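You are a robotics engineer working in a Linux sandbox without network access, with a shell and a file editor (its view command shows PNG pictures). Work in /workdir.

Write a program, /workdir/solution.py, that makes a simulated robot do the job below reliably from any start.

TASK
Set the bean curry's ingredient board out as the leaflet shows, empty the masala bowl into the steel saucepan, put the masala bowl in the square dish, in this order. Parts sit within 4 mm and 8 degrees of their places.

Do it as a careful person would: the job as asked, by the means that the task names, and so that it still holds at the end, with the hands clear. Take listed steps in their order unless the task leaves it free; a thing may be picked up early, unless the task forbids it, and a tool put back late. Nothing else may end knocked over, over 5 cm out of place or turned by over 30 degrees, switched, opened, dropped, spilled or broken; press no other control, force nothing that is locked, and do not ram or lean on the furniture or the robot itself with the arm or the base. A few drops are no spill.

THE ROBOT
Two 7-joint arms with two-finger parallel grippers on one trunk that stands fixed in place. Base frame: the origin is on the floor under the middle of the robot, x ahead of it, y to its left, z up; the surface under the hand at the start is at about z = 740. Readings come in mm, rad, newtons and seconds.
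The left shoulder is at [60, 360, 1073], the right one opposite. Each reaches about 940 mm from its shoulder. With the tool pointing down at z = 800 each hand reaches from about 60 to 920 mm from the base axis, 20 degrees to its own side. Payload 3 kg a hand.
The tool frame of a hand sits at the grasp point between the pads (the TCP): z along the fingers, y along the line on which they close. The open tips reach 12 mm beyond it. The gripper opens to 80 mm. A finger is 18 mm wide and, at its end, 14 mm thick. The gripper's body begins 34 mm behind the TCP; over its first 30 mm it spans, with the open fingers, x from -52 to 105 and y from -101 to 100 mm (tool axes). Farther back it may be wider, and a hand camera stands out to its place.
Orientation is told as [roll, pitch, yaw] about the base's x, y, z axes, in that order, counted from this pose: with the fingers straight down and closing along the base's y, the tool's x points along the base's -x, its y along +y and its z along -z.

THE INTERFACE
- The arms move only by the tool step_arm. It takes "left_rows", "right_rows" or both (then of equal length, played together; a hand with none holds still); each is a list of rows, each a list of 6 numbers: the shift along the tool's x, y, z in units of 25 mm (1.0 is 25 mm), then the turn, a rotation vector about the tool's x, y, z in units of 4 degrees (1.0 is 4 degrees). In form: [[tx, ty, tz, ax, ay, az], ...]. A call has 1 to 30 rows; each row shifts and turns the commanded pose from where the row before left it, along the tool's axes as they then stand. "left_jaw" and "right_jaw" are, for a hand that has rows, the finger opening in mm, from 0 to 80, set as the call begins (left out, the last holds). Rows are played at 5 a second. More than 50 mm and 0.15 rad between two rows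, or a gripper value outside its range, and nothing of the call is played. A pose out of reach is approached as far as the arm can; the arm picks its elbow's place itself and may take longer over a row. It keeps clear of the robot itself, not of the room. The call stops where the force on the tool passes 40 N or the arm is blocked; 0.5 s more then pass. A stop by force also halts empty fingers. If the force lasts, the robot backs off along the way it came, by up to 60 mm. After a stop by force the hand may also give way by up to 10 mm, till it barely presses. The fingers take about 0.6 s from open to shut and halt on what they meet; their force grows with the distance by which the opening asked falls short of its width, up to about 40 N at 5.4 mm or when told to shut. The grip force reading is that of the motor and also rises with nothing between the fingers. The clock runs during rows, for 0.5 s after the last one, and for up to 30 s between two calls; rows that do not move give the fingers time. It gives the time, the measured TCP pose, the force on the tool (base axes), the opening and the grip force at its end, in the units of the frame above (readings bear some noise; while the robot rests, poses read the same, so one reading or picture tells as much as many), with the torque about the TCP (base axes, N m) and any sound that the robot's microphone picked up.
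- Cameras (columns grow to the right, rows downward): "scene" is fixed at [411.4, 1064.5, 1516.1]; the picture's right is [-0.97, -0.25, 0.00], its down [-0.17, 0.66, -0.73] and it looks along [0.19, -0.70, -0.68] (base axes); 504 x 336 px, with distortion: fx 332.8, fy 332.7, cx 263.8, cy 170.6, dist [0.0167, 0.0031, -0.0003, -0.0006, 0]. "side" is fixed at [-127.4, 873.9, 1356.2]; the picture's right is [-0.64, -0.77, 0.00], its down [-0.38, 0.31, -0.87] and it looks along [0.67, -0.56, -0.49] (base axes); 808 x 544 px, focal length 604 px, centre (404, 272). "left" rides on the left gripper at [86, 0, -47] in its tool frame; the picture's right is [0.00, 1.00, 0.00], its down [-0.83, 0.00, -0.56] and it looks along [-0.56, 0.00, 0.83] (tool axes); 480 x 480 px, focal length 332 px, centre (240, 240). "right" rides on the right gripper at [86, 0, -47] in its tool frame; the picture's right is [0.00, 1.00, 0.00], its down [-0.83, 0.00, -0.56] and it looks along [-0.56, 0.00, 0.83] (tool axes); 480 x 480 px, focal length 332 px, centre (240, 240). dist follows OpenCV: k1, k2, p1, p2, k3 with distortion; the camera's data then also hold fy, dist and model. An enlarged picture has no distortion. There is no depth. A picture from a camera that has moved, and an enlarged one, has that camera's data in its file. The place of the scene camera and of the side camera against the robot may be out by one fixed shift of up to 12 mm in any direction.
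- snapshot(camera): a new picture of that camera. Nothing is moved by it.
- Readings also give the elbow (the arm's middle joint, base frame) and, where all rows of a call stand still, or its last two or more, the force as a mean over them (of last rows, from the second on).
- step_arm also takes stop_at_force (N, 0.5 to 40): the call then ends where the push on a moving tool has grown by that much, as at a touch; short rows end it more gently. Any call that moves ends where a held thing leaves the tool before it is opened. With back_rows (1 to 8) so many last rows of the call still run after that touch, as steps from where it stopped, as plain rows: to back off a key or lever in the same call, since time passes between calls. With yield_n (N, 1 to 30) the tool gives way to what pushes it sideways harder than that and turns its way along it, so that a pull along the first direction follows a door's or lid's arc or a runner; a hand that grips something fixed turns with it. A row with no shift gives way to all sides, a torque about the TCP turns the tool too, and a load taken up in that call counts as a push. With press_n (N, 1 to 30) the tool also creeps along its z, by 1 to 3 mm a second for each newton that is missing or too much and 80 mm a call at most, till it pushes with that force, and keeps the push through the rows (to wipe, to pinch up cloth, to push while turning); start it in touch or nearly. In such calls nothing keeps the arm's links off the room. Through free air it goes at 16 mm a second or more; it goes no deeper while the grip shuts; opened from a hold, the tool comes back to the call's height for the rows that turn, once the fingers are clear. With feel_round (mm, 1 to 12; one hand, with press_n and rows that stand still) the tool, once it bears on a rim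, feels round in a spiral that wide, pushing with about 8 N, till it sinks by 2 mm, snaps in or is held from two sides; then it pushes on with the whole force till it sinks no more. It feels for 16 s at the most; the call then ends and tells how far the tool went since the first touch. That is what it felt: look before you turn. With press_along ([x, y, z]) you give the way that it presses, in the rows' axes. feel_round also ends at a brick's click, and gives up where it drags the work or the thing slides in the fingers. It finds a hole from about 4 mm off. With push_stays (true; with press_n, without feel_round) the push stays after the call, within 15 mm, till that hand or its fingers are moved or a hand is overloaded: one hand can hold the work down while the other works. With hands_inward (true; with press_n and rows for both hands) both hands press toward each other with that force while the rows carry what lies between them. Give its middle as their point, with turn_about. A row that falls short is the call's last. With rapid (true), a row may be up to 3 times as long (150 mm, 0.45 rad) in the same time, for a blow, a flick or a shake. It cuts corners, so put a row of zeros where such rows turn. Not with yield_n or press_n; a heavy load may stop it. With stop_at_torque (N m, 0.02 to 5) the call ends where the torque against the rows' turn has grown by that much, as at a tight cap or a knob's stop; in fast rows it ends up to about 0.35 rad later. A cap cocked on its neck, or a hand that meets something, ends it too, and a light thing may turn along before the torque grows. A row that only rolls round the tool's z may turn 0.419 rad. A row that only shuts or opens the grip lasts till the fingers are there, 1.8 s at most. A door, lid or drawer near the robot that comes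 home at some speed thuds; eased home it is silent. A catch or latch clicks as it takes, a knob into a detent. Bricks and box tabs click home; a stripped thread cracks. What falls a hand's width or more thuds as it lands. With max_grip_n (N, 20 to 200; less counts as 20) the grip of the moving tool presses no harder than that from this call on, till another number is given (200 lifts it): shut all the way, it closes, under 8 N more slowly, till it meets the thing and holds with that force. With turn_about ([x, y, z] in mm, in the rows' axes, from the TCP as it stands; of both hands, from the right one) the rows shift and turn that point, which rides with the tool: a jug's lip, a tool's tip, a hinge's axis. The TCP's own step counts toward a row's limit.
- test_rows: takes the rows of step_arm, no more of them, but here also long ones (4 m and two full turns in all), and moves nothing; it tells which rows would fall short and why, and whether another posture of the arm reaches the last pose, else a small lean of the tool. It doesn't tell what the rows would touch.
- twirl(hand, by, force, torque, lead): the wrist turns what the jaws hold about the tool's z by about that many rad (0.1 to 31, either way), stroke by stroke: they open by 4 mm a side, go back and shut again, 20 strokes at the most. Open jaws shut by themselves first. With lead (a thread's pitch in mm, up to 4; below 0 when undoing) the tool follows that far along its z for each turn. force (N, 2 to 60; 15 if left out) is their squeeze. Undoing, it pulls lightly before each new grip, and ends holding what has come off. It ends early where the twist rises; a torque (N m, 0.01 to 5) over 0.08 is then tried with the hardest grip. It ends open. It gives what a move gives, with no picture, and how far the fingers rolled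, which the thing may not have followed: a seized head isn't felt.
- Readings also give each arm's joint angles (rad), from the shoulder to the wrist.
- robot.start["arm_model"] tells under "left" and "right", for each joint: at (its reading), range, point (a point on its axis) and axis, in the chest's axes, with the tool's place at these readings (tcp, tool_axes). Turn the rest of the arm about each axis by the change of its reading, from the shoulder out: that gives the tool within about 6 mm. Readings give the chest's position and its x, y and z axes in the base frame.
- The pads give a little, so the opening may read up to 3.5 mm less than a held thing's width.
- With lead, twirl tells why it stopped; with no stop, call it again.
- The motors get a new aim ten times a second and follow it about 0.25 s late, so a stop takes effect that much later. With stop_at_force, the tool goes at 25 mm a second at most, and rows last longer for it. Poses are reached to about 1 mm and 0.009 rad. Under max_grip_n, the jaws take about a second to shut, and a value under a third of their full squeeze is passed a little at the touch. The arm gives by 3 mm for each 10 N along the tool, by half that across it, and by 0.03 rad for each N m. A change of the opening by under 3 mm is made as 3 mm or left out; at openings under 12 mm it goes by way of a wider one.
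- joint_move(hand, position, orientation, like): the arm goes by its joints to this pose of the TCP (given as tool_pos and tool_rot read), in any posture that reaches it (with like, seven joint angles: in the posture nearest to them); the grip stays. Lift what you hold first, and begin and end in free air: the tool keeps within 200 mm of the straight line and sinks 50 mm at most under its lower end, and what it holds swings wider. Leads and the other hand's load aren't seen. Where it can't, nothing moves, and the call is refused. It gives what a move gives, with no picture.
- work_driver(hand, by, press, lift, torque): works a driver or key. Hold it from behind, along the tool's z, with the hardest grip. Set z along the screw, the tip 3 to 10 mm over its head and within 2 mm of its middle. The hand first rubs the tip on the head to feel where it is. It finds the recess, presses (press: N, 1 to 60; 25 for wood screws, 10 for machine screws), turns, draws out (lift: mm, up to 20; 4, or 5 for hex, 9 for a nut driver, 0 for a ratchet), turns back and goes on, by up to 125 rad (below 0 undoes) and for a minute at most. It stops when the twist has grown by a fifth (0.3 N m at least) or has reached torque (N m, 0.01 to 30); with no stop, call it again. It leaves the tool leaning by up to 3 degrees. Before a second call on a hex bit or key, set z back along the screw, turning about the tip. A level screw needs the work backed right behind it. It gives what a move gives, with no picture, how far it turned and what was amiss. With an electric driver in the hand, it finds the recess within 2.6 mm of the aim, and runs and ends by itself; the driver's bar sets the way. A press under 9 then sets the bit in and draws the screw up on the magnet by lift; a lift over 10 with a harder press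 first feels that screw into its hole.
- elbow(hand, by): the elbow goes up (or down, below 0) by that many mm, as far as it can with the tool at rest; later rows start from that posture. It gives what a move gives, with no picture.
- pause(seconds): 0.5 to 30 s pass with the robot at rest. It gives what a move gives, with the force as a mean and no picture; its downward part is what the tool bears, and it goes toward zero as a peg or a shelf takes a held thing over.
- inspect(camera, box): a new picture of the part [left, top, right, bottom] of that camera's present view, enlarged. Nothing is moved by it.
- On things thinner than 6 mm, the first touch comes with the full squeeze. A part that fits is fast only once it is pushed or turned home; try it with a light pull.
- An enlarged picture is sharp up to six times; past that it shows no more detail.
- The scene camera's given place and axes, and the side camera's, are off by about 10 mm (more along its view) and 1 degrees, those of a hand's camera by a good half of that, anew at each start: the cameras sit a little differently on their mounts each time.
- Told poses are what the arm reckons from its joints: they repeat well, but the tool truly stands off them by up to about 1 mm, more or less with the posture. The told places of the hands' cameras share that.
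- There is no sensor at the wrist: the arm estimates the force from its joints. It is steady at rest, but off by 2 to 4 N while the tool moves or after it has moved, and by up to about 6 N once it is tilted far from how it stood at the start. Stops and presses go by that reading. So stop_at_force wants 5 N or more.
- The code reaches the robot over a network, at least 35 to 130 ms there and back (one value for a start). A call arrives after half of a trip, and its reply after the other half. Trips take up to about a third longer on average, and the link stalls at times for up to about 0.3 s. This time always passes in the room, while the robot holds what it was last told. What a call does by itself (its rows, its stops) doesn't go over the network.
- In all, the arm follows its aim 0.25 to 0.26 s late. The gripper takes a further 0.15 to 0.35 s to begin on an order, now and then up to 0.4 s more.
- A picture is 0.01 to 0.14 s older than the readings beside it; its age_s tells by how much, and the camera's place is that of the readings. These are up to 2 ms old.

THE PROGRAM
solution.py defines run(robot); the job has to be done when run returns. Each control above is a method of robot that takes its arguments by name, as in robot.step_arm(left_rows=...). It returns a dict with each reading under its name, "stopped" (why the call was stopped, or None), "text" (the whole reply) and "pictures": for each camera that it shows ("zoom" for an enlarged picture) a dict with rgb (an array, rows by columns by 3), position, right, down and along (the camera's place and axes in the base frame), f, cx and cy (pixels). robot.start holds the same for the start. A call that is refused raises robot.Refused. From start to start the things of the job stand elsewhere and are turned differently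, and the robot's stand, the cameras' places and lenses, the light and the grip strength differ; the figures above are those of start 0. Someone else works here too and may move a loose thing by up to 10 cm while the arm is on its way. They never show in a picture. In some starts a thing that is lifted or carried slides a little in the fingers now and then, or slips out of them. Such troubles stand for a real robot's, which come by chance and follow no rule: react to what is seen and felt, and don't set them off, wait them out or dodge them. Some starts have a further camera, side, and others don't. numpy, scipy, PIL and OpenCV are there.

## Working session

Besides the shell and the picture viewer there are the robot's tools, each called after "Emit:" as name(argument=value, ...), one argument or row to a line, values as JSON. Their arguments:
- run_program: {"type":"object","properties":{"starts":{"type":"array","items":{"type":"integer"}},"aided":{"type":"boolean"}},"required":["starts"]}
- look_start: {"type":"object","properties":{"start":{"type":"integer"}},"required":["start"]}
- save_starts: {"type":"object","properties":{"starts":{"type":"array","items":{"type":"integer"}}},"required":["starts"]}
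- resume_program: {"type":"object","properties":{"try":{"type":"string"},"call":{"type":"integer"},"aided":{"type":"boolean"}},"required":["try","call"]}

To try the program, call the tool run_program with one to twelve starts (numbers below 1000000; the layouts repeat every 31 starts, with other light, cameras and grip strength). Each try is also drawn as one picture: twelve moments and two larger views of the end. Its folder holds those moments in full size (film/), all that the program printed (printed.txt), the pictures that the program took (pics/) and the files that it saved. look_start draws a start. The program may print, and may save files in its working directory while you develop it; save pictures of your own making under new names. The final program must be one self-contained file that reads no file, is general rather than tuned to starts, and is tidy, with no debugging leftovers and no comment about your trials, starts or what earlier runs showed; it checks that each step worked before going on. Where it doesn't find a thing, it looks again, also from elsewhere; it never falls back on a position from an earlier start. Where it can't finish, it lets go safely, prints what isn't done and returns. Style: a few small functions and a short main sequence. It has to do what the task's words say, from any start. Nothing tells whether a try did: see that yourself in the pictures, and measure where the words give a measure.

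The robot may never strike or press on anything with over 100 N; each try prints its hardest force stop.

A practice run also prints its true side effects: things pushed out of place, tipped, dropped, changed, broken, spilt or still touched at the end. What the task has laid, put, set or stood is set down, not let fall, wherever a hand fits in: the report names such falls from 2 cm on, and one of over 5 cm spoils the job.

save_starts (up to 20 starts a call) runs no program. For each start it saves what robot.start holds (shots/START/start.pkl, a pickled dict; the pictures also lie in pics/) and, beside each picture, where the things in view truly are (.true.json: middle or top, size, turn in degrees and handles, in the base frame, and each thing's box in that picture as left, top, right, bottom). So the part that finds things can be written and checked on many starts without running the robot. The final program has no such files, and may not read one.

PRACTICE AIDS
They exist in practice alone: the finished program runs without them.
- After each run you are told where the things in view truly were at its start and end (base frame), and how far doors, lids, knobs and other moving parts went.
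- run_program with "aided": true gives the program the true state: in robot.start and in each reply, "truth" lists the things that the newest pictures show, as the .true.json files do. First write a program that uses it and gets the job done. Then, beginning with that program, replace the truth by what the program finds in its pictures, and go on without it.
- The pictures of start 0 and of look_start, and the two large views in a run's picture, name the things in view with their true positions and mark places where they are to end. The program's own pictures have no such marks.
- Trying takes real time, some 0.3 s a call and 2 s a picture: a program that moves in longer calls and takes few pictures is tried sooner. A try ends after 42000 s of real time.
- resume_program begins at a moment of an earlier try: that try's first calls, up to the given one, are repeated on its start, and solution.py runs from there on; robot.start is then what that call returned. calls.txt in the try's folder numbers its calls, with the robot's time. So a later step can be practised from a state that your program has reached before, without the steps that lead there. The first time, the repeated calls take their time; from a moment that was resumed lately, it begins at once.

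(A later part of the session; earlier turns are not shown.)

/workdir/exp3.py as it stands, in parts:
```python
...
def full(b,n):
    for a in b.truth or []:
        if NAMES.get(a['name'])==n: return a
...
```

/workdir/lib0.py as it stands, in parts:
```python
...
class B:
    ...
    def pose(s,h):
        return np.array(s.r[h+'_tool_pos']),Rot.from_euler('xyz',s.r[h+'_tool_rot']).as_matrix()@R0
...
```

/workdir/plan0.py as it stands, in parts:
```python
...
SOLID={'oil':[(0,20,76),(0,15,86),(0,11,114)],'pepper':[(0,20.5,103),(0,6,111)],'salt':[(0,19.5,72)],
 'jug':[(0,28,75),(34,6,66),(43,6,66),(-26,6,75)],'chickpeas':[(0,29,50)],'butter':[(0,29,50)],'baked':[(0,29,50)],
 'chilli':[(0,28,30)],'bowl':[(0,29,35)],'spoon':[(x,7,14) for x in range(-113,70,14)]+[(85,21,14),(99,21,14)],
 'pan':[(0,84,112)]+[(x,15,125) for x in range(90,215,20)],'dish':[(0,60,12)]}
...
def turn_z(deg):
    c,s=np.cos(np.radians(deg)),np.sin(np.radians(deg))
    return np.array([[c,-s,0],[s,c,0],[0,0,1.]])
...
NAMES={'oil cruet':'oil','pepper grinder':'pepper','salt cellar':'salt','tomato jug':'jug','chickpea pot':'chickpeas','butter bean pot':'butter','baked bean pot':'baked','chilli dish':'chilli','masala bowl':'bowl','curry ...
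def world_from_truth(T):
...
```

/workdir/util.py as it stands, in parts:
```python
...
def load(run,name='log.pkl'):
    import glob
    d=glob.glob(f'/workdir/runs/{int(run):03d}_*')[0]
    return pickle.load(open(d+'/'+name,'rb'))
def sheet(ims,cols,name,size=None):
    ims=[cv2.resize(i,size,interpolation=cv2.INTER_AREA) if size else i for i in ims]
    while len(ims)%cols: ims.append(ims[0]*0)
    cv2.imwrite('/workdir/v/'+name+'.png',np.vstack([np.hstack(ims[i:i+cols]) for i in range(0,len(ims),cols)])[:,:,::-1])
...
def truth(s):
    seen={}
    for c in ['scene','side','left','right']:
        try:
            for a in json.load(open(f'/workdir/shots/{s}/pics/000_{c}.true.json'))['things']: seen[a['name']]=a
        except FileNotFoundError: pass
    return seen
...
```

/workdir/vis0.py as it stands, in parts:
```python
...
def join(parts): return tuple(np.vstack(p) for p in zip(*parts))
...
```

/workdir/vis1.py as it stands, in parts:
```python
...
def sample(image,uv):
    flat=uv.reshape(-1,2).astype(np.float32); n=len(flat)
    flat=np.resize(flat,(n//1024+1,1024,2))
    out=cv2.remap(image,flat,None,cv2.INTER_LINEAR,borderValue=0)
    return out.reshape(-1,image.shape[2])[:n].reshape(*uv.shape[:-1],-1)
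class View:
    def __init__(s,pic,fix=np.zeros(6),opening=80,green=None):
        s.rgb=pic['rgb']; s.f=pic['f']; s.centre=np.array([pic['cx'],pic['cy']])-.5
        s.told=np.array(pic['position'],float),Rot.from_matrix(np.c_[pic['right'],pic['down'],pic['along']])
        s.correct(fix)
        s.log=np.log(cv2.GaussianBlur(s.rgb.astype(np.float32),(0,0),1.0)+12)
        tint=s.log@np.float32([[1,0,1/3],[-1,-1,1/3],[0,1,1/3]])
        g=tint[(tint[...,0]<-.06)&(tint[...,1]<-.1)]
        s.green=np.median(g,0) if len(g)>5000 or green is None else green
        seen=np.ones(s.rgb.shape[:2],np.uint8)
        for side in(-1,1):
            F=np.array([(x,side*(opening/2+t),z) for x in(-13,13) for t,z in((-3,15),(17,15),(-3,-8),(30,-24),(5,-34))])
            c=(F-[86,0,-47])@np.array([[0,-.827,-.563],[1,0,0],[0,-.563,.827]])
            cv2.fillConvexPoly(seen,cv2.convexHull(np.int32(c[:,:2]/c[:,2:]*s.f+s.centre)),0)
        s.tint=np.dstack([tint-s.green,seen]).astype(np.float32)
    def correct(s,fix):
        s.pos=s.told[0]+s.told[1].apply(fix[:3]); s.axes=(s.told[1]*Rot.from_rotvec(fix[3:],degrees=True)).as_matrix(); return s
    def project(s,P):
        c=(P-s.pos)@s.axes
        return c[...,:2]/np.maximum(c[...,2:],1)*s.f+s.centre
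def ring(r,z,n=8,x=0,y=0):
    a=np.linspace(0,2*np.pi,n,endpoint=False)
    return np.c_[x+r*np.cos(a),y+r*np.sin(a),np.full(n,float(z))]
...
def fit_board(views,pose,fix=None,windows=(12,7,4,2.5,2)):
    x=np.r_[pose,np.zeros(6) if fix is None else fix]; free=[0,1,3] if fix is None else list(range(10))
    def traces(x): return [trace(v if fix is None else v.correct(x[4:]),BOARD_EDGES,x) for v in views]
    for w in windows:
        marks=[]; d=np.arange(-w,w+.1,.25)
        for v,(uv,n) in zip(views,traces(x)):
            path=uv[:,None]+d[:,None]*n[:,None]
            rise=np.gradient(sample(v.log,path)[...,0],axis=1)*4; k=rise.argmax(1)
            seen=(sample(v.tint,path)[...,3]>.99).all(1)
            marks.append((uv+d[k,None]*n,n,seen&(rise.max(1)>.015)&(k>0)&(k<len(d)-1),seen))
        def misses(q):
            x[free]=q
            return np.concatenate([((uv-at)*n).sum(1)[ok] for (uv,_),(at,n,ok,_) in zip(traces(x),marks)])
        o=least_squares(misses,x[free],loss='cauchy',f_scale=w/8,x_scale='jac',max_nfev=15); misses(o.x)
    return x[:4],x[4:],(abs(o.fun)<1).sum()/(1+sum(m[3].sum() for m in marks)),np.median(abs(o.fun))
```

```bash
cd /workdir
cat > /tmp/a.py <<'E'
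import sys,glob; sys.path.insert(0,'/workdir')
from util import *
exec(open('plan0.py').read())
np.set_printoptions(suppress=True,precision=1,linewidth=170)
for d in sorted(glob.glob('runs/010_*')+glob.glob('runs/008_*')):
    L=pickle.load(open(d+'/log.pkl','rb')); cnt=0
    for e in L:
        t=e['tag'].split()
        if t[0] in('shut','lift','hover'):
            h=e['cam']; a=[a for a in e['truth'] if NAMES.get(a['name'])==t[1]]
            if not a or e['r'][h+'_grip_force']<5: continue
            a=a[0]; R=Rot.from_euler('xyz',e['r'][h+'_tool_rot']).as_matrix(); yaw=np.degrees(np.arctan2(-R[0,1],R[1,1]))
            rel=np.r_[turn_z(yaw).T@(np.array(a['centre'])-e['r'][h+'_tool_pos']),a['yaw']-yaw,a['tilt'],e['r'][h+'_opening']]
            if t[0]=='shut': ref=rel; cnt+=1
            else:
                x=rel-ref; x[3]=(x[3]+180)%360-180
                if abs(x[:3]).max()>1.7 or abs(x[3:5]).max()>1.9 or abs(x[5])>.5: print(d[-7:],e['tag'],x,e['r'][h+'_grip_force'])
    print(d[-7:],cnt,end=' | ')
E
python3 /tmp/a.py
```

```text
_start0 9 | start11 lift salt [ 55.4   7.1 -57.7  71.5  91.  -35. ] 30.3
start11 hover salt [-211.9  408.8  -47.1  125.    91.   -35. ] 30.5
start11 hover spoon [-0.2  0.1 -3.   0.2  3.  -0.2] 39.5
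start11 9 | start32 3 | start33 1 | start34 hover chilli [-0.9  0.5  0.4 -5.8  2.  -0.3] 36.3
start34 9 | start35 3 | start37 9 | start38 10 | start40 7 | start41 8 | start43 5 | start44 hover spoon [ 0.1  0.5 -2.4 -0.4  4.   0. ] 34.2
start44 9 | start45 hover spoon [ 0.3 -0.8 -1.7 -0.1  4.   0. ] 28.3
start45 9 | start46 8 | 
```

```bash
cd /workdir; mkdir -p data; cat > mkdata.py <<'E'
import sys,glob; from util import *
exec(open('plan0.py').read()); exec(open('vis1.py').read().replace("else list(range(10))","else [0,1,3,4,5,6,7,8,9]"))
np.set_printoptions(suppress=True,precision=1,linewidth=170)
for d in sorted(glob.glob('runs/010_*')+glob.glob('runs/008_*')):
    L=pickle.load(open(d+'/log.pkl','rb')); s=int(d.split('start')[1]); W=world_from_truth(truth(s%31).values()); fix={}; out=[]
    for h in('left','right'):
        C=[View(e['pic']) for e in L if e['tag']=='calib' and e['cam']==h]
        b,fix[h],sup,_=fit_board(C,W['board'],np.zeros(6),(20,12,7,4,2.5,2)); out+=[b-W['board'],round(sup,2)]
    print(s,*out)
    for e in L:
        h=e['cam']; e['fix']=fix[h]; e['W']=world_from_truth(e['truth']); e['open']=e['r'][h+'_opening']; e['start']=s
        e['tilt']={NAMES.get(a['name']):a.get('tilt') for a in e['truth']}
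        for k in('truth',): e.pop(k)
        e['r'].pop('text')
    for t in set(e['tag'].split()[-1] for e in L):
        with open(f'data/{t}.pkl','ab') as f:
            for e in L:
                if e['tag'].split()[-1]==t: pickle.dump(e,f)
E
rm -f data/*; time python3 mkdata.py; cat >> util.py <<'E'
def data(name,*tags):
    with open(f'/workdir/data/{name}.pkl','rb') as f:
        while True:
            try: e=pickle.load(f)
            except EOFError: return
            if not tags or e['tag'].split()[0] in tags: yield e
E
ls data
```

```text
0 [-0.2 -0.8  0.   0.1] 0.98 [0.1 0.  0.  0.2] 0.78
11 [-0.7  0.6  0.  -0.6] 0.96 [ 0.2 -0.5  0.  -0.5] 0.88
32 [-0.1  0.9  0.   0.1] 0.99 [-0.2 -0.3  0.   0. ] 0.94
33 [-0.5 -0.8  0.   0.3] 0.93 [-1.  -0.2  0.  -0.2] 0.95
34 [0.6 0.3 0.  0.1] 0.96 [ 0.1 -0.9  0.  -0.4] 0.95
35 [-0.7  0.1  0.   0.1] 0.97 [ 0.4 -0.6  0.   0.3] 0.9
37 [-0.1  0.8  0.   0.1] 0.97 [ 0.7 -0.2  0.   0.3] 0.83
38 [-0.1  0.6  0.   0.1] 0.96 [-0.1 -0.4  0.  -0.3] 0.95
40 [ 0.2 -0.1  0.   0. ] 0.99 [ 0.7 -0.1  0.   0.5] 0.97
41 [ 0.5 -0.5  0.   0.3] 0.98 [-1.3  1.4  0.   0.7] 0.81
43 [-1.5 -0.2  0.   0.1] 0.99 [ 0.5 -1.   0.   0.1] 0.97
44 [ 0.2  1.   0.  -0.1] 0.98 [-0.6 -0.7  0.  -0.2] 0.93
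45 [ 0.3 -1.1  0.  -0.1] 0.97 [-0.6  1.5  0.   0.6] 0.88
46 [-0.9 -0.7  0.   0.2] 0.96 [-0.6 -0.   0.   0.1] 0.9
baked.pkl
bowl.pkl
butter.pkl
calib.pkl
chickpeas.pkl
chilli.pkl
dish.pkl
jug.pkl
oil.pkl
pan.pkl
pepper.pkl
salt.pkl
spoon.pkl
survey.pkl
real	0m9.835s
user	0m17.822s
sys	0m0.837s
```

```bash
cd /workdir; cat > m_prof.py <<'E'
from util import *
exec(open('plan0.py').read()); exec(open('vis1.py').read())
tiles=[]
for n in['oil','pepper','salt','jug','chickpeas','butter','baked','chilli','bowl']:
    top=max(t for _,_,t in SOLID[n])+6; rs=np.arange(4,34,.5); zs=np.arange(top,-5,-1.); acc=np.zeros((3,len(zs),len(rs))); cnt=np.zeros(3)
    for e in data(n,'look','pre','at'):
        if n not in e['W'] or e['tilt'][n]>2: continue
        v=View(e['pic'],e['fix'],e['open']); p=e['W'][n]; G=np.dstack([cv2.Sobel(v.log,-1,1,0)/8,cv2.Sobel(v.log,-1,0,1)/8]); 
        if not (abs(v.project(p[:3])-240)<150).all(): continue
        eye=v.pos-p[:3]; az=np.arctan2(eye[1],eye[0]); d=np.hypot(*eye[:2])
        R,Z=np.meshgrid(rs,zs)
        def strength(A,B):
            u=v.project(A+p[:3]); t=v.project(B+p[:3])-u; t/=np.linalg.norm(t,axis=-1,keepdims=True)+1e-9
            gx,gy=sample(G[...,:3].copy(),u),sample(G[...,3:].copy(),u)
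            a=np.linalg.norm(gx*t[...,1:]-gy*t[...,:1],axis=-1); b=np.linalg.norm(gx*t[...,:1]+gy*t[...,1:],axis=-1); g=np.maximum(a-2*b,0)
            return g/(g+.04)
        P=lambda a,Z=Z: np.stack([R*np.cos(a),R*np.sin(a),Z],-1)
        for k,(a0,a1) in enumerate([(-70,70),(80,280)]):
            acc[k]+=np.mean([strength(P(az+a),P(az+a+.01)) for a in np.radians(np.linspace(a0,a1,15))],0); cnt[k]+=1
        if d>60:
            a=np.arccos(R/d); acc[2]+=(strength(P(az+a),P(az+a,Z+1))+strength(P(az-a),P(az-a,Z+1)))/2; cnt[2]+=1
    acc/=np.maximum(cnt,1)[:,None,None]
    from scipy.ndimage import maximum_filter
    print(n,cnt)
    for k,nm in((0,'near'),(1,'far')):
        pk=np.argwhere((acc[k]==maximum_filter(acc[k],5))&(acc[k]>.17)); pk=sorted(pk,key=lambda q:-acc[k][tuple(q)])[:7]
        print('  ',nm,' '.join(f'r{rs[j]:g}z{zs[i]:g}:{acc[k][i,j]:.2f}' for i,j in pk))
    if cnt[2]: print('   side',' '.join(f'z{zs[i]:g}r{rs[acc[2][i].argmax()]:g}:{acc[2][i].max():.2f}' for i in range(len(zs)-7,0,-8)))
    im=np.zeros((130,180),np.float32); im[-len(zs):]=np.hstack(acc); tiles.append(cv2.applyColorMap(np.uint8(np.clip(cv2.resize(im,None,fx=2,fy=3,interpolation=0)*380,0,255)),cv2.COLORMAP_INFERNO)[...,::-1])
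sheet(tiles,5,'prof')
E
time python3 m_prof.py
```

```text
oil [35. 35. 20.]
   near r18.5z62:0.50 r21.5z8:0.48 r10z99:0.46 r20.5z26:0.34 r20.5z36:0.32 r19.5z44:0.31 r19.5z47:0.31
   far r18z61:0.58 r10z113:0.49 r17z75:0.33 r20.5z38:0.31 r21z27:0.28 r23.5z10:0.27 r15z96:0.26
   side z2r19.5:0.65 z10r19.5:0.61 z18r19.5:0.59 z26r19:0.55 z34r17.5:0.53 z42r17.5:0.53 z50r17.5:0.53 z58r18:0.57 z66r18:0.43 z74r19:0.14 z82r18.5:0.09 z90r28.5:0.21 z98r10.5:0.31 z106r10.5:0.48 z114r10.5:0.22
pepper [46. 46. 32.]
   near r19.5z-2:0.52 r20.5z1:0.52 r19z82:0.45 r20z70:0.45 r25.5z11:0.44 r4.5z105:0.42 r19z94:0.36
   far r18.5z94:0.50 r4z110:0.32 r6z58:0.29 r6.5z62:0.29 r20.5z76:0.28 r21z67:0.28 r5z80:0.28
   side z2r19.5:0.66 z10r19.5:0.63 z18r19.5:0.58 z26r19:0.52 z34r18:0.44 z42r14.5:0.46 z50r17:0.41 z58r18:0.47 z66r19:0.48 z74r19:0.23 z82r18.5:0.53 z90r19:0.49 z98r18.5:0.22 z106r6:0.24 z114r25:0.05
salt [31. 31. 22.]
   near r15.5z43:0.49 r18z4:0.44 r20z3:0.42 r16.5z51:0.41 r14z69:0.41 r16.5z24:0.25 r11.5z41:0.24
   far r14z69:0.31 r18.5z26:0.26 r18z32:0.26 r18.5z29:0.26 r17.5z37:0.24 r19.5z5:0.24 r19z20:0.24
   side z2r19:0.56 z10r18.5:0.48 z18r19:0.43 z26r18.5:0.39 z34r18.5:0.44 z42r17.5:0.33 z50r16.5:0.27 z58r16:0.24 z66r14:0.22 z74r4.5:0.07
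jug [61. 61. 22.]
   near r24.5z65:0.48 r29.5z16:0.34 r30.5z11:0.33 r27z7:0.32 r15.5z17:0.25 r16z13:0.25 r23z3:0.25
   far r24.5z53:0.44 r27z44:0.41 r25z69:0.39 r24z76:0.37 r26.5z74:0.36 r33.5z0:0.24 r11.5z65:0.23
   side z2r25.5:0.58 z10r26:0.50 z18r26.5:0.43 z26r26:0.38 z34r24.5:0.41 z42r24:0.47 z50r24.5:0.55 z58r25.5:0.52 z66r24:0.46 z74r25.5:0.42
chickpeas [31. 31. 22.]
   near r26.5z49:0.62 r24.5z0:0.47 r29.5z6:0.43 r27.5z36:0.36 r28z32:0.35 r27.5z26:0.35 r4z49:0.19
   far r27z48:0.52 r28.5z49:0.52 r25.5z42:0.43 r28.5z40:0.43 r27z40:0.43 r26z36:0.41 r32.5z16:0.30
   side z2r25.5:0.46 z10r25:0.49 z18r26:0.50 z26r26.5:0.43 z34r28:0.43 z42r28.5:0.51 z50r28:0.47
butter [31. 31. 22.]
   near r26.5z49:0.67 r29.5z5:0.42 r26z2:0.36 r24z0:0.36 r29.5z20:0.31 r21z40:0.28 r20z45:0.28
   far r26.5z50:0.53 r26.5z40:0.44 r29z37:0.43 r27.5z34:0.41 r29z33:0.39 r32z14:0.29 r33z9:0.29
   side z2r24.5:0.42 z10r25:0.48 z18r25.5:0.42 z26r26.5:0.39 z34r27:0.38 z42r27.5:0.51 z50r26.5:0.53
baked [28. 28. 12.]
   near r26.5z49:0.70 r29z49:0.58 r28.5z54:0.57 r27.5z28:0.51 r25.5z3:0.51 r28.5z18:0.51 r28z35:0.51
   far r29z47:0.51 r24.5z50:0.50 r27z37:0.49 r27z32:0.48 r30.5z37:0.46 r29.5z42:0.46 r31z30:0.45
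   side z2r25:0.50 z10r26:0.51 z18r26.5:0.48 z26r27:0.50 z34r26.5:0.48 z42r26.5:0.59 z50r27:0.59
chilli [28. 28. 20.]
   near r25z29:0.70 r24z1:0.45 r27.5z2:0.45 r29.5z4:0.40 r29.5z7:0.39 r26z17:0.37 r20z17:0.27
   far r24.5z29:0.63 r26.5z30:0.61 r24z16:0.48 r25z20:0.46 r28z16:0.42 r28.5z13:0.40 r29z10:0.40
   side z2r24.5:0.40 z10r25.5:0.29 z18r23.5:0.42 z26r24:0.52 z34r26:0.35
bowl [8. 8. 0.]
   near r22.5z-4:0.47 r21.5z4:0.47 r21z10:0.46 r20.5z15:0.45 r20z21:0.45 r19.5z28:0.45 r19.5z32:0.45
   far r19z19:0.48 r19.5z14:0.48 r20.5z5:0.48 r20z9:0.48 r21z-1:0.48 r18.5z24:0.48 r18z29:0.47
real	0m31.974s
user	0m31.903s
sys	0m0.260s
```

View /workdir/v/prof.png

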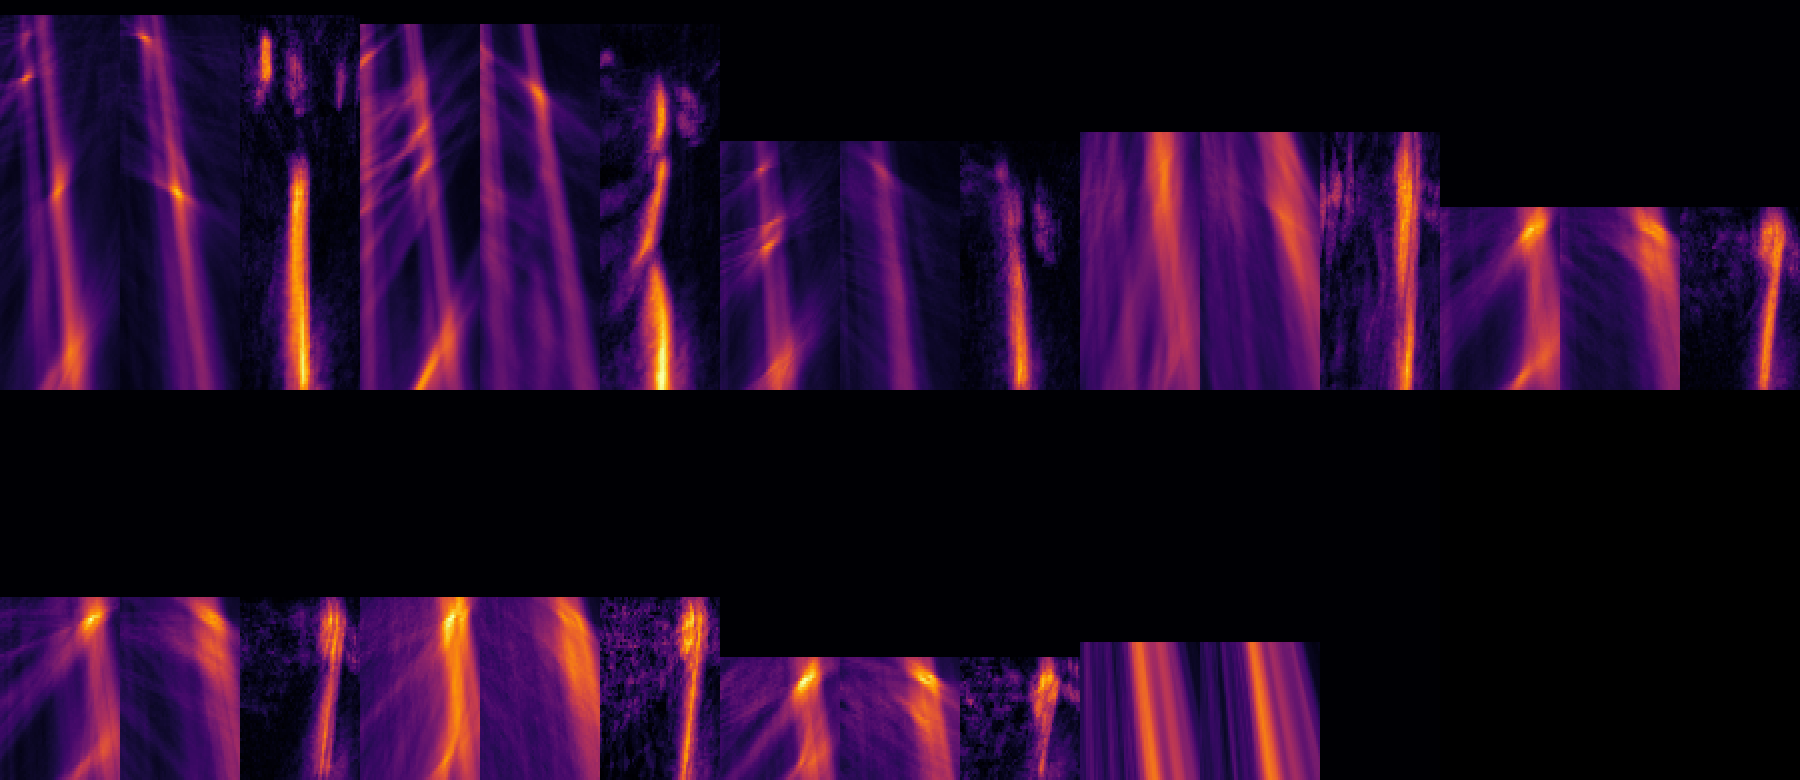

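```bash
cd /workdir
cat > p1_head.py <<'E'
"""Set out the curry's ingredient board, empty the masala into the pan, put its bowl in the dish.

Units are mm and degrees in the base frame. A pose is [x, y, z, yaw, lean]: a turn about the
vertical, then a tilt about the turned y axis. A thing's pose is that of the middle of its foot.
"""
import cv2
import numpy as np
from scipy.optimize import least_squares
from scipy.spatial.transform import Rotation

RNG = np.random.default_rng(0)
TABLE = 740.0


class Trouble(Exception):
    """A step did not work."""


# ---------------------------------------------------------------- geometry

def axes(poses):
    """Rotation matrices of one or many poses."""
    return Rotation.from_euler('ZY', np.asarray(poses, float)[..., 3:5], degrees=True).as_matrix()


def placed(points, poses):
    """Points (n, 3) of a thing's own frame, in the base frame at each of the poses."""
    poses = np.asarray(poses, float)
    return np.asarray(points, float) @ np.swapaxes(axes(poses), -1, -2) + poses[..., None, :3]


def shifted(pose, x=0.0, y=0.0, z=0.0):
    """The pose, moved along its own axes."""
    return np.r_[placed([[x, y, z]], pose)[0], pose[3:]]


def raised(poses, by):
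    return np.asarray(poses, float) + [0, 0, by, 0, 0]


def wrapped(angle):
    return (angle + 180) % 360 - 180


def grid(*ranges):
    return np.stack(np.meshgrid(*ranges, indexing='ij'), -1).reshape(-1, len(ranges)).astype(float)


def ring(radius, z, count=8, x=0, y=0, start=0):
    a = np.radians(start) + np.linspace(0, 2 * np.pi, count, endpoint=False)
    return np.c_[x + radius * np.cos(a), y + radius * np.sin(a), np.full(count, float(z))]


def disc(radius, z, x=0):
    return np.vstack([ring(radius, z, 7, x), ring(radius / 2, z, 3, x)])


def wall(radius, low, high):
    return np.vstack([ring(radius, low), ring(radius, high, start=22)])


def frame(a, b, z):
    return np.vstack([grid(np.linspace(-a, a, 5) * .85, [-b, b], [z]),
                      grid([-a, a], np.linspace(-b, b, 4) * .85, [z])])


def sheet(across, up):
    """Points on the face of the leaning leaflet."""
    return grid(across, up) @ [[1, 0, 0], [0, .574, .819]]


def hoop(radius, z, count=36, x=0, y=0):
    """Short strokes (n, 2, 3) round a circle."""
    return np.stack([ring(radius, z, count, x, y), ring(radius, z, count, x, y, .5)], 1)


def strokes(corners, step=6):
    """Short strokes (n, 2, 3) along a chain of lines."""
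    out = []
    for a, b in zip(np.array(corners[:-1], float), np.array(corners[1:], float)):
        length = np.linalg.norm(b - a)
        middles = np.linspace(a, b, 2 * max(1, int(length / step)) + 1)[1::2]
        out += [(p, p + .2 * (b - a) / length) for p in middles]
    return np.array(out)


def oblong(a, b, corner, z, step):
    """Strokes along the straight sides of a rectangle with round corners, clockwise."""
    u, v = a - corner, b - corner
    sides = [(-u, b, u, b), (a, v, a, -v), (u, -b, -u, -b), (-a, -v, -a, v)]
    return np.vstack([strokes([(x0, y0, z), (x1, y1, z)], step) for x0, y0, x1, y1 in sides])

E
cat > f_edge.py <<'E'
exec(open('/workdir/p1_head.py').read())
def sample(image, uv):
    flat = uv.reshape(-1, 2).astype(np.float32)
    padded = np.resize(flat, (len(flat) // 1024 + 1, 1024, 2))
    out = cv2.remap(image, padded, None, cv2.INTER_LINEAR, borderValue=0)
    return out.reshape(-1, image.shape[2])[:len(flat)].reshape(*uv.shape[:-1], -1)
src=open('/workdir/vis1.py').read(); Rot=Rotation
exec(src[src.index('class View'):src.index('def ring')].replace('class View','class View0'))
class View(View0):
    def __init__(s,*a,**k):
        super().__init__(*a,**k); s.slopes=[cv2.Sobel(s.log,-1,*d)/8*s.tint[...,3:] for d in((1,0),(0,1))]
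POT=[(24.7,.5,28.7,49),(26.5,49.5,26.5,49.5)]
SHAPE={'oil':[(19.7,1,19.3,30,0),(18,30,18.2,61.5,1),(10,99,10.4,113.5,1)],
'pepper':[(20,0,19,26,0),(16.5,46,19.5,70,0),(19,82,18.5,94,1),(4.5,105,4,110,1)],
'salt':[(19,1,18.5,36,0),(15.5,43,15.5,44,0),(16.5,51,14,69,1)],
'jug':[(25,1,27.5,75,1),(22,4,24,56,1)],
'chickpeas':[(24.7,.5,28.7,49,1),(26.5,49.5,26.5,49.5,1)],
'chilli':[(24,1,27.5,29.5,1),(25,29.5,25,29.5,1)],
'bowl':[(23,1,29,35,1),(21.5,5,21.5,5,1)]}
SHAPE['butter']=SHAPE['baked']=SHAPE['chickpeas']
def outline(name,pose,view):
    eye=(view.pos-pose[:3])@axes(pose); away=np.hypot(*eye[:2]); out=[]
    for r0,z0,r1,z1,rim in SHAPE[name]:
        if rim: out.append(hoop(r1,z1))
        if z1>z0:
            limit=(r0+(r1-r0)/(z1-z0)*(eye[2]-z0))/away
            foot=hoop(r0,z0); out.append(foot[foot[:,0,:2]@eye[:2]>limit*r0*away])
            if abs(limit)<.95:
                for a in np.arctan2(eye[1],eye[0])+np.arccos(limit)*np.array([-1,1]):
                    out.append(strokes([(r*np.cos(a),r*np.sin(a),z) for r,z in((r0,z0),(r1,z1))],4))
    return np.vstack(out)
SAT=[.04,1.5]
def sharpness(edges,view,poses):
    uv=view.project(placed(edges.reshape(-1,3),poses)); at=uv[:,::2]; t=uv[:,1::2]-at; t/=np.linalg.norm(t,axis=-1,keepdims=True)+1e-9
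    gx,gy=(sample(s,at) for s in view.slopes); t=t.astype(np.float32)
    across=np.linalg.norm(gx*t[...,1:]-gy*t[...,:1],axis=-1); along=np.linalg.norm(gx*t[...,:1]+gy*t[...,1:],axis=-1)
    return np.log1p(np.maximum(across-SAT[1]*along,0)/SAT[0])
def search(score,poses,spread,keep=40,rounds=6):
    for i in range(rounds):
        best=poses[np.argsort(-score(poses))[:max(4,keep>>i)]]
        poses=np.vstack([best,np.repeat(best,30,0)+RNG.normal(size=(30*len(best),best.shape[1]))*spread*.6**i])
    s=score(poses)
    return poses[s.argmax()],s.max()
def refine(name,views,pose,reach=6):
    E=[outline(name,pose,v) for v in views]
    score=lambda P:np.mean([sharpness(e,v,P).mean(1) for e,v in zip(E,views)],0)
    r=np.linspace(-reach,reach,13)
    return search(score,pose+grid(r,r,[0],[0],[0]),np.array([1,1,0,0,0])*reach/12,keep=8,rounds=4)
E
cat > t_edge.py <<'E'
import sys; from util import *
exec(open('f_edge.py').read()); np.set_printoptions(suppress=True,precision=2,linewidth=170)
import itertools
def groups(n):
    G={}
    for e in data(n,'look','pre','at','shut','after'):
        if n not in e['W'] or e['tilt'][n]>1: continue
        v=View(e['pic'],e['fix'],e['open']); p=np.r_[e['W'][n],0]
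        if n!='jug': p[3]=0
        p[2]=740 if p[2]<745 else 751
        t=e['tag'].split()[0]; d=np.linalg.norm(np.array(e['r'][e['cam']+'_tool_pos'])-p[:3])
        if not (abs(v.project(p[:3])-240)<150).all() or (t in('at','shut') and d>120): continue
        v.rgb=None; v.yaw=np.arctan2(v.axes[1,0],v.axes[0,0]); G.setdefault((e['start'],t),(v,p))
    return G
def tune(n,G,tags=('look','pre','at','shut')):
    S=[list(s) for s in SHAPE[n]]; SHAPE[n]=S
    for it in range(3):
        items=[]
        for s in set(k[0] for k in G):
            vs=[G[s,t] for t in tags if (s,t) in G]
            if len(vs)<2: continue
            q=refine(n,[v for v,_ in vs],vs[0][1],2)[0]; items+=[(v,q) for v,_ in vs]
        def total(): return np.mean([sharpness(outline(n,q,v),v,q[None]).mean() for v,q in items])
        cur=total()
        for s in S:
            flat=s[1]==s[3]
            for i in((2,3) if flat else range(4)):
                for d in(1,-1):
                    for _ in range(3):
                        old=list(s); s[i]+=d*(.25 if i%2==0 else .5)
                        if flat: s[0],s[1]=s[2],s[3]
                        if i==3 and not s[4]: s[:]=old; break
                        t=total()
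                        if t>cur: cur=t
                        else: s[:]=old; break
    print(repr(n)+':',[tuple(round(x,2) for x in s) for s in S],round(cur,3))
def report(n,G):
    fit={k:refine(n,[v],p+[*RNG.uniform(-3,3,2),0,0,0]) for k,(v,p) in G.items()}; line=n
    for t in('look','pre','at','shut','after'):
        E=[]
        for k,(v,p) in G.items():
            if k[1]!=t: continue
            ref=fit[k[0],'shut'][0] if t in('pre','at') and (k[0],'shut') in fit else p
            d=fit[k][0][:2]-ref[:2]; r=np.array([np.cos(v.yaw),np.sin(v.yaw)]); E.append([d@[-r[1],r[0]],d@r,fit[k][1]])
        if E: E=np.array(E); line+=f' | {t} x {E[:,0].mean():.1f}±{E[:,0].std():.1f} max {np.hypot(E[:,0],E[:,1]).max():.1f} s {E[:,2].min():.2f}'
    print(line,flush=True)
if __name__=='__main__':
  for n in sys.argv[2:]:
    G=groups(n); report(n,G)
    if sys.argv[1]=='tune': tune(n,G); report(n,G)
E
export OMP_NUM_THREADS=1; time (python3 t_edge.py tune oil pepper salt jug > /tmp/o1 & python3 t_edge.py tune chickpeas butter baked chilli > /tmp/o2; wait); cat /tmp/o1 /tmp/o2
```

```text
oil | look x 0.5±0.7 max 2.2 s 1.33 | pre x 0.5±0.7 max 2.4 s 0.94 | at x 0.2±0.5 max 1.8 s 0.69 | shut x -0.1±0.7 max 1.7 s 0.57 | after x 0.0±1.0 max 1.8 s 0.85
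'oil': [(19.95, 2.0, 19.8, 30, 0), (18.0, 34.0, 17.95, 62.0, 1), (10.0, 99.5, 9.9, 113.5, 1)] 1.06
oil | look x 0.4±0.6 max 1.9 s 1.35 | pre x 0.2±0.5 max 1.2 s 0.96 | at x 0.4±0.4 max 1.3 s 0.72 | shut x 0.3±0.6 max 1.4 s 0.60 | after x 0.1±0.8 max 1.6 s 0.84
pepper | look x 0.9±1.0 max 2.7 s 1.61 | pre x 0.4±0.6 max 1.8 s 1.06 | at x 0.1±0.4 max 1.1 s 0.55 | shut x -0.5±1.0 max 3.0 s 0.41 | after x 0.2±0.7 max 1.7 s 1.21
'pepper': [(19.75, 0, 19.75, 26, 0), (15.75, 46, 19.0, 70, 0), (19, 82, 18.75, 94, 1), (3.5, 104.0, 3.0, 111.0, 1)] 1.164
pepper | look x 0.5±0.6 max 2.9 s 2.31 | pre x 0.6±1.4 max 5.3 s 1.19 | at x 0.4±1.2 max 4.6 s 0.60 | shut x -0.4±1.7 max 6.0 s 0.43 | after x 0.4±0.7 max 1.8 s 1.33
salt | look x 0.4±0.8 max 2.3 s 1.33 | pre x 0.2±0.7 max 1.5 s 0.83 | at x 0.2±0.3 max 1.2 s 0.53 | shut x 0.3±0.9 max 2.2 s 0.43 | after x 1.0±0.7 max 2.5 s 1.10
'salt': [(19.5, 2.0, 19.25, 36, 0), (15.25, 43, 15.5, 44, 0), (15.75, 50.5, 14, 69, 1)] 1.001
salt | look x 0.4±0.9 max 2.5 s 1.58 | pre x 0.2±0.7 max 1.7 s 0.85 | at x 0.3±0.4 max 1.2 s 0.60 | shut x 0.3±1.0 max 2.1 s 0.52 | after x 0.9±0.7 max 2.5 s 1.14
jug | look x -1.1±1.2 max 3.4 s 1.01 | pre x 0.2±1.2 max 3.7 s 0.71 | at x 0.2±0.5 max 1.8 s 0.50 | shut x -0.2±1.8 max 2.9 s 0.37 | after x 0.1±2.2 max 3.4 s 0.76
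'jug': [(25, 1.5, 27.75, 74.0, 1), (21.75, 4, 24, 56, 1)] 0.775
jug | look x -1.2±1.2 max 3.4 s 1.01 | pre x 0.1±1.2 max 3.7 s 0.76 | at x -0.0±0.5 max 1.6 s 0.52 | shut x -0.1±1.8 max 3.1 s 0.38 | after x -0.1±2.2 max 3.6 s 0.79
chickpeas | look x 0.9±1.0 max 2.4 s 1.80 | pre x -0.3±0.7 max 2.1 s 1.17 | at x 0.3±0.7 max 1.7 s 0.34 | shut x 0.5±0.7 max 2.2 s 0.21 | after x -0.2±0.6 max 1.7 s 1.42
'chickpeas': [(24.7, 1.0, 28.95, 49, 1), (25.75, 49.0, 25.75, 49.0, 1)] 1.176
chickpeas | look x 0.7±0.8 max 2.3 s 2.17 | pre x -0.3±0.4 max 1.5 s 1.57 | at x 0.1±0.4 max 1.3 s 0.34 | shut x 0.7±0.7 max 2.0 s 0.21 | after x 0.3±0.7 max 1.5 s 1.67
butter | look x 0.2±0.6 max 2.1 s 1.71 | pre x 0.0±2.7 max 8.1 s 1.21 | at x 0.3±1.1 max 3.3 s 0.28 | shut x -0.1±3.0 max 9.0 s 0.18 | after x -0.4±0.9 max 2.8 s 1.36
'butter': [(24.7, 0.0, 27.7, 49.5, 1), (27.0, 49.5, 27.0, 49.5, 1)] 1.029
butter | look x -0.3±1.0 max 2.1 s 1.77 | pre x 0.1±1.9 max 5.5 s 1.22 | at x 0.5±1.4 max 4.5 s 0.26 | shut x -0.6±2.2 max 6.5 s 0.17 | after x -0.8±0.7 max 2.6 s 1.46
baked | look x 0.9±0.6 max 2.1 s 1.94 | pre x 0.1±0.6 max 2.1 s 1.48 | at x 0.2±0.6 max 2.0 s 0.64 | shut x 0.8±0.9 max 2.6 s 0.52 | after x 0.7±0.5 max 2.0 s 1.48
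'baked': [(24.7, 1.0, 28.95, 49, 1), (25.75, 49.0, 25.75, 49.0, 1)] 1.474
baked | look x 0.7±0.6 max 1.8 s 2.28 | pre x -0.2±0.7 max 1.8 s 1.86 | at x 0.1±0.6 max 1.9 s 0.73 | shut x 0.9±0.9 max 2.8 s 0.57 | after x 0.6±0.5 max 1.7 s 1.85
chilli | look x 0.6±0.6 max 2.1 s 1.94 | pre x 0.1±1.6 max 4.0 s 1.27 | at x 0.1±1.6 max 2.6 s 0.46 | shut x 0.3±1.2 max 2.6 s 0.34 | after x 0.4±0.6 max 1.6 s 1.39
'chilli': [(23.75, 1, 26.5, 30.0, 1), (24.5, 29.0, 24.5, 29.0, 1)] 1.363
chilli | look x 0.6±0.6 max 2.1 s 2.12 | pre x 0.2±0.8 max 1.5 s 1.66 | at x 0.6±0.5 max 1.6 s 0.73 | shut x 0.2±1.1 max 2.5 s 0.54 | after x 0.2±0.6 max 1.4 s 1.66
real	0m29.886s
user	0m44.937s
sys	0m2.399s
```

```bash
cd /workdir; cat > /tmp/a.py <<'E'
import sys; sys.path.insert(0,'/workdir')
from util import *
exec(open('f_edge.py').read())
ims=[]; seen=set()
for e in data('jug','zoom','zoomb'):
    k=(e['start'],e['tag'])
    if k in seen: continue
    seen.add(k); v=View(e['pic'],e['fix'],e['open']); p=np.r_[e['W']['jug'],0]
    X=grid(np.arange(-55,55,.4),np.arange(-45,65,.4),[66])[:,[1,0,2]]
    im=sample(v.rgb,v.project(placed(X,p))).reshape(275,275,3); ims.append(np.uint8(np.clip(im*1.5,0,255)))
print(len(ims),e['pic']['rgb'].shape,e['pic']['f'])
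sheet(ims[:15],5,'jug')
E
python3 /tmp/a.py
```

```text
16 (480, 480, 3) 841.9Traceback (most recent call last):
  File "/tmp/a.py", line 12, in <module>
    sheet(ims[:15],5,'jug')
    ~~~~~^^^^^^^^^^^^^^^^^^
TypeError: sheet() takes 2 positional arguments but 3 were given
```

View /workdir/v/jug.png

```text
The path /workdir/v/jug.png does not exist. Please provide a valid path.
```

```bash
cd /workdir; echo "tile=sheet" >> util.py; sed -i 's/^sheet(/tile(/' /tmp/a.py; python3 /tmp/a.py
```

```text
16 (480, 480, 3) 841.9
```

View /workdir/v/jug.png

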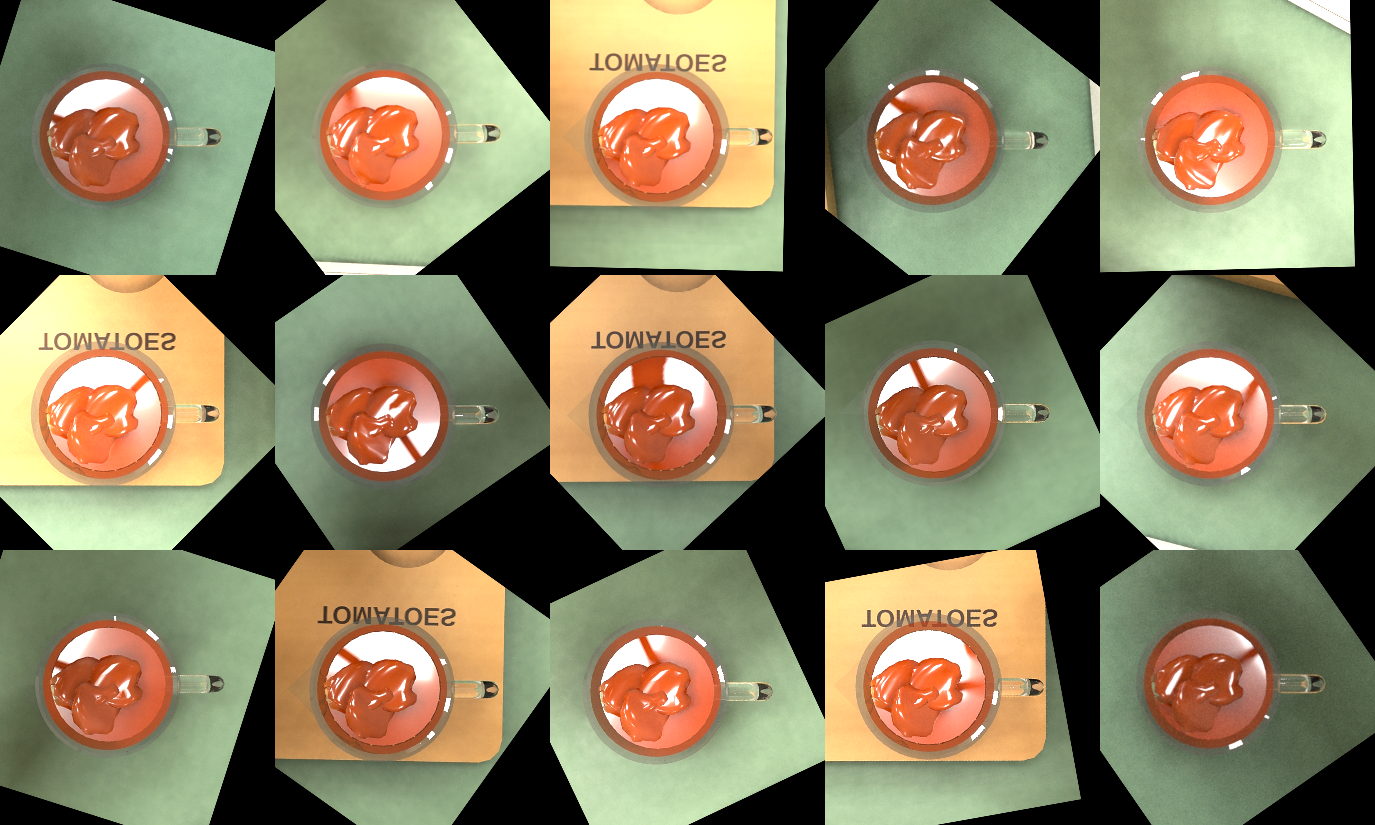

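```bash
cd /workdir; cat > /tmp/a.py <<'E'
import sys; sys.path.insert(0,'/workdir')
from util import *
exec(open('f_edge.py').read())
def top(e,n,z,w,h,s):
    v=View(e['pic'],e['fix'],e['open']); p=np.r_[e['W'][n],0]
    X=grid(np.arange(-h,h,s),np.arange(-w,w,s),[z])[:,[1,0,2]]
    return np.uint8(np.clip(sample(v.rgb,v.project(placed(X,p))).reshape(round(2*h/s),-1,3)*1.3,0,255))
rows=[np.hstack([top(e,'spoon',7,140,35,.5) for e in list(data('spoon',t))[1:4]]) for t in('look','after')]
rows.append(np.hstack([top(e,'bowl',20,42,42,.3) for e in list(data('bowl','look'))[:3]]+[top(e,'dish',12,70,70,.5) for e in list(data('dish','look'))[:3]]))
rows.append(np.hstack([top(e,'pan',95,140,140,1) for e in list(data('pan','look'))[:6]]))
tile([np.vstack(rows)],1,'misc')
E
python3 /tmp/a.py
```

```text
(no output)
```

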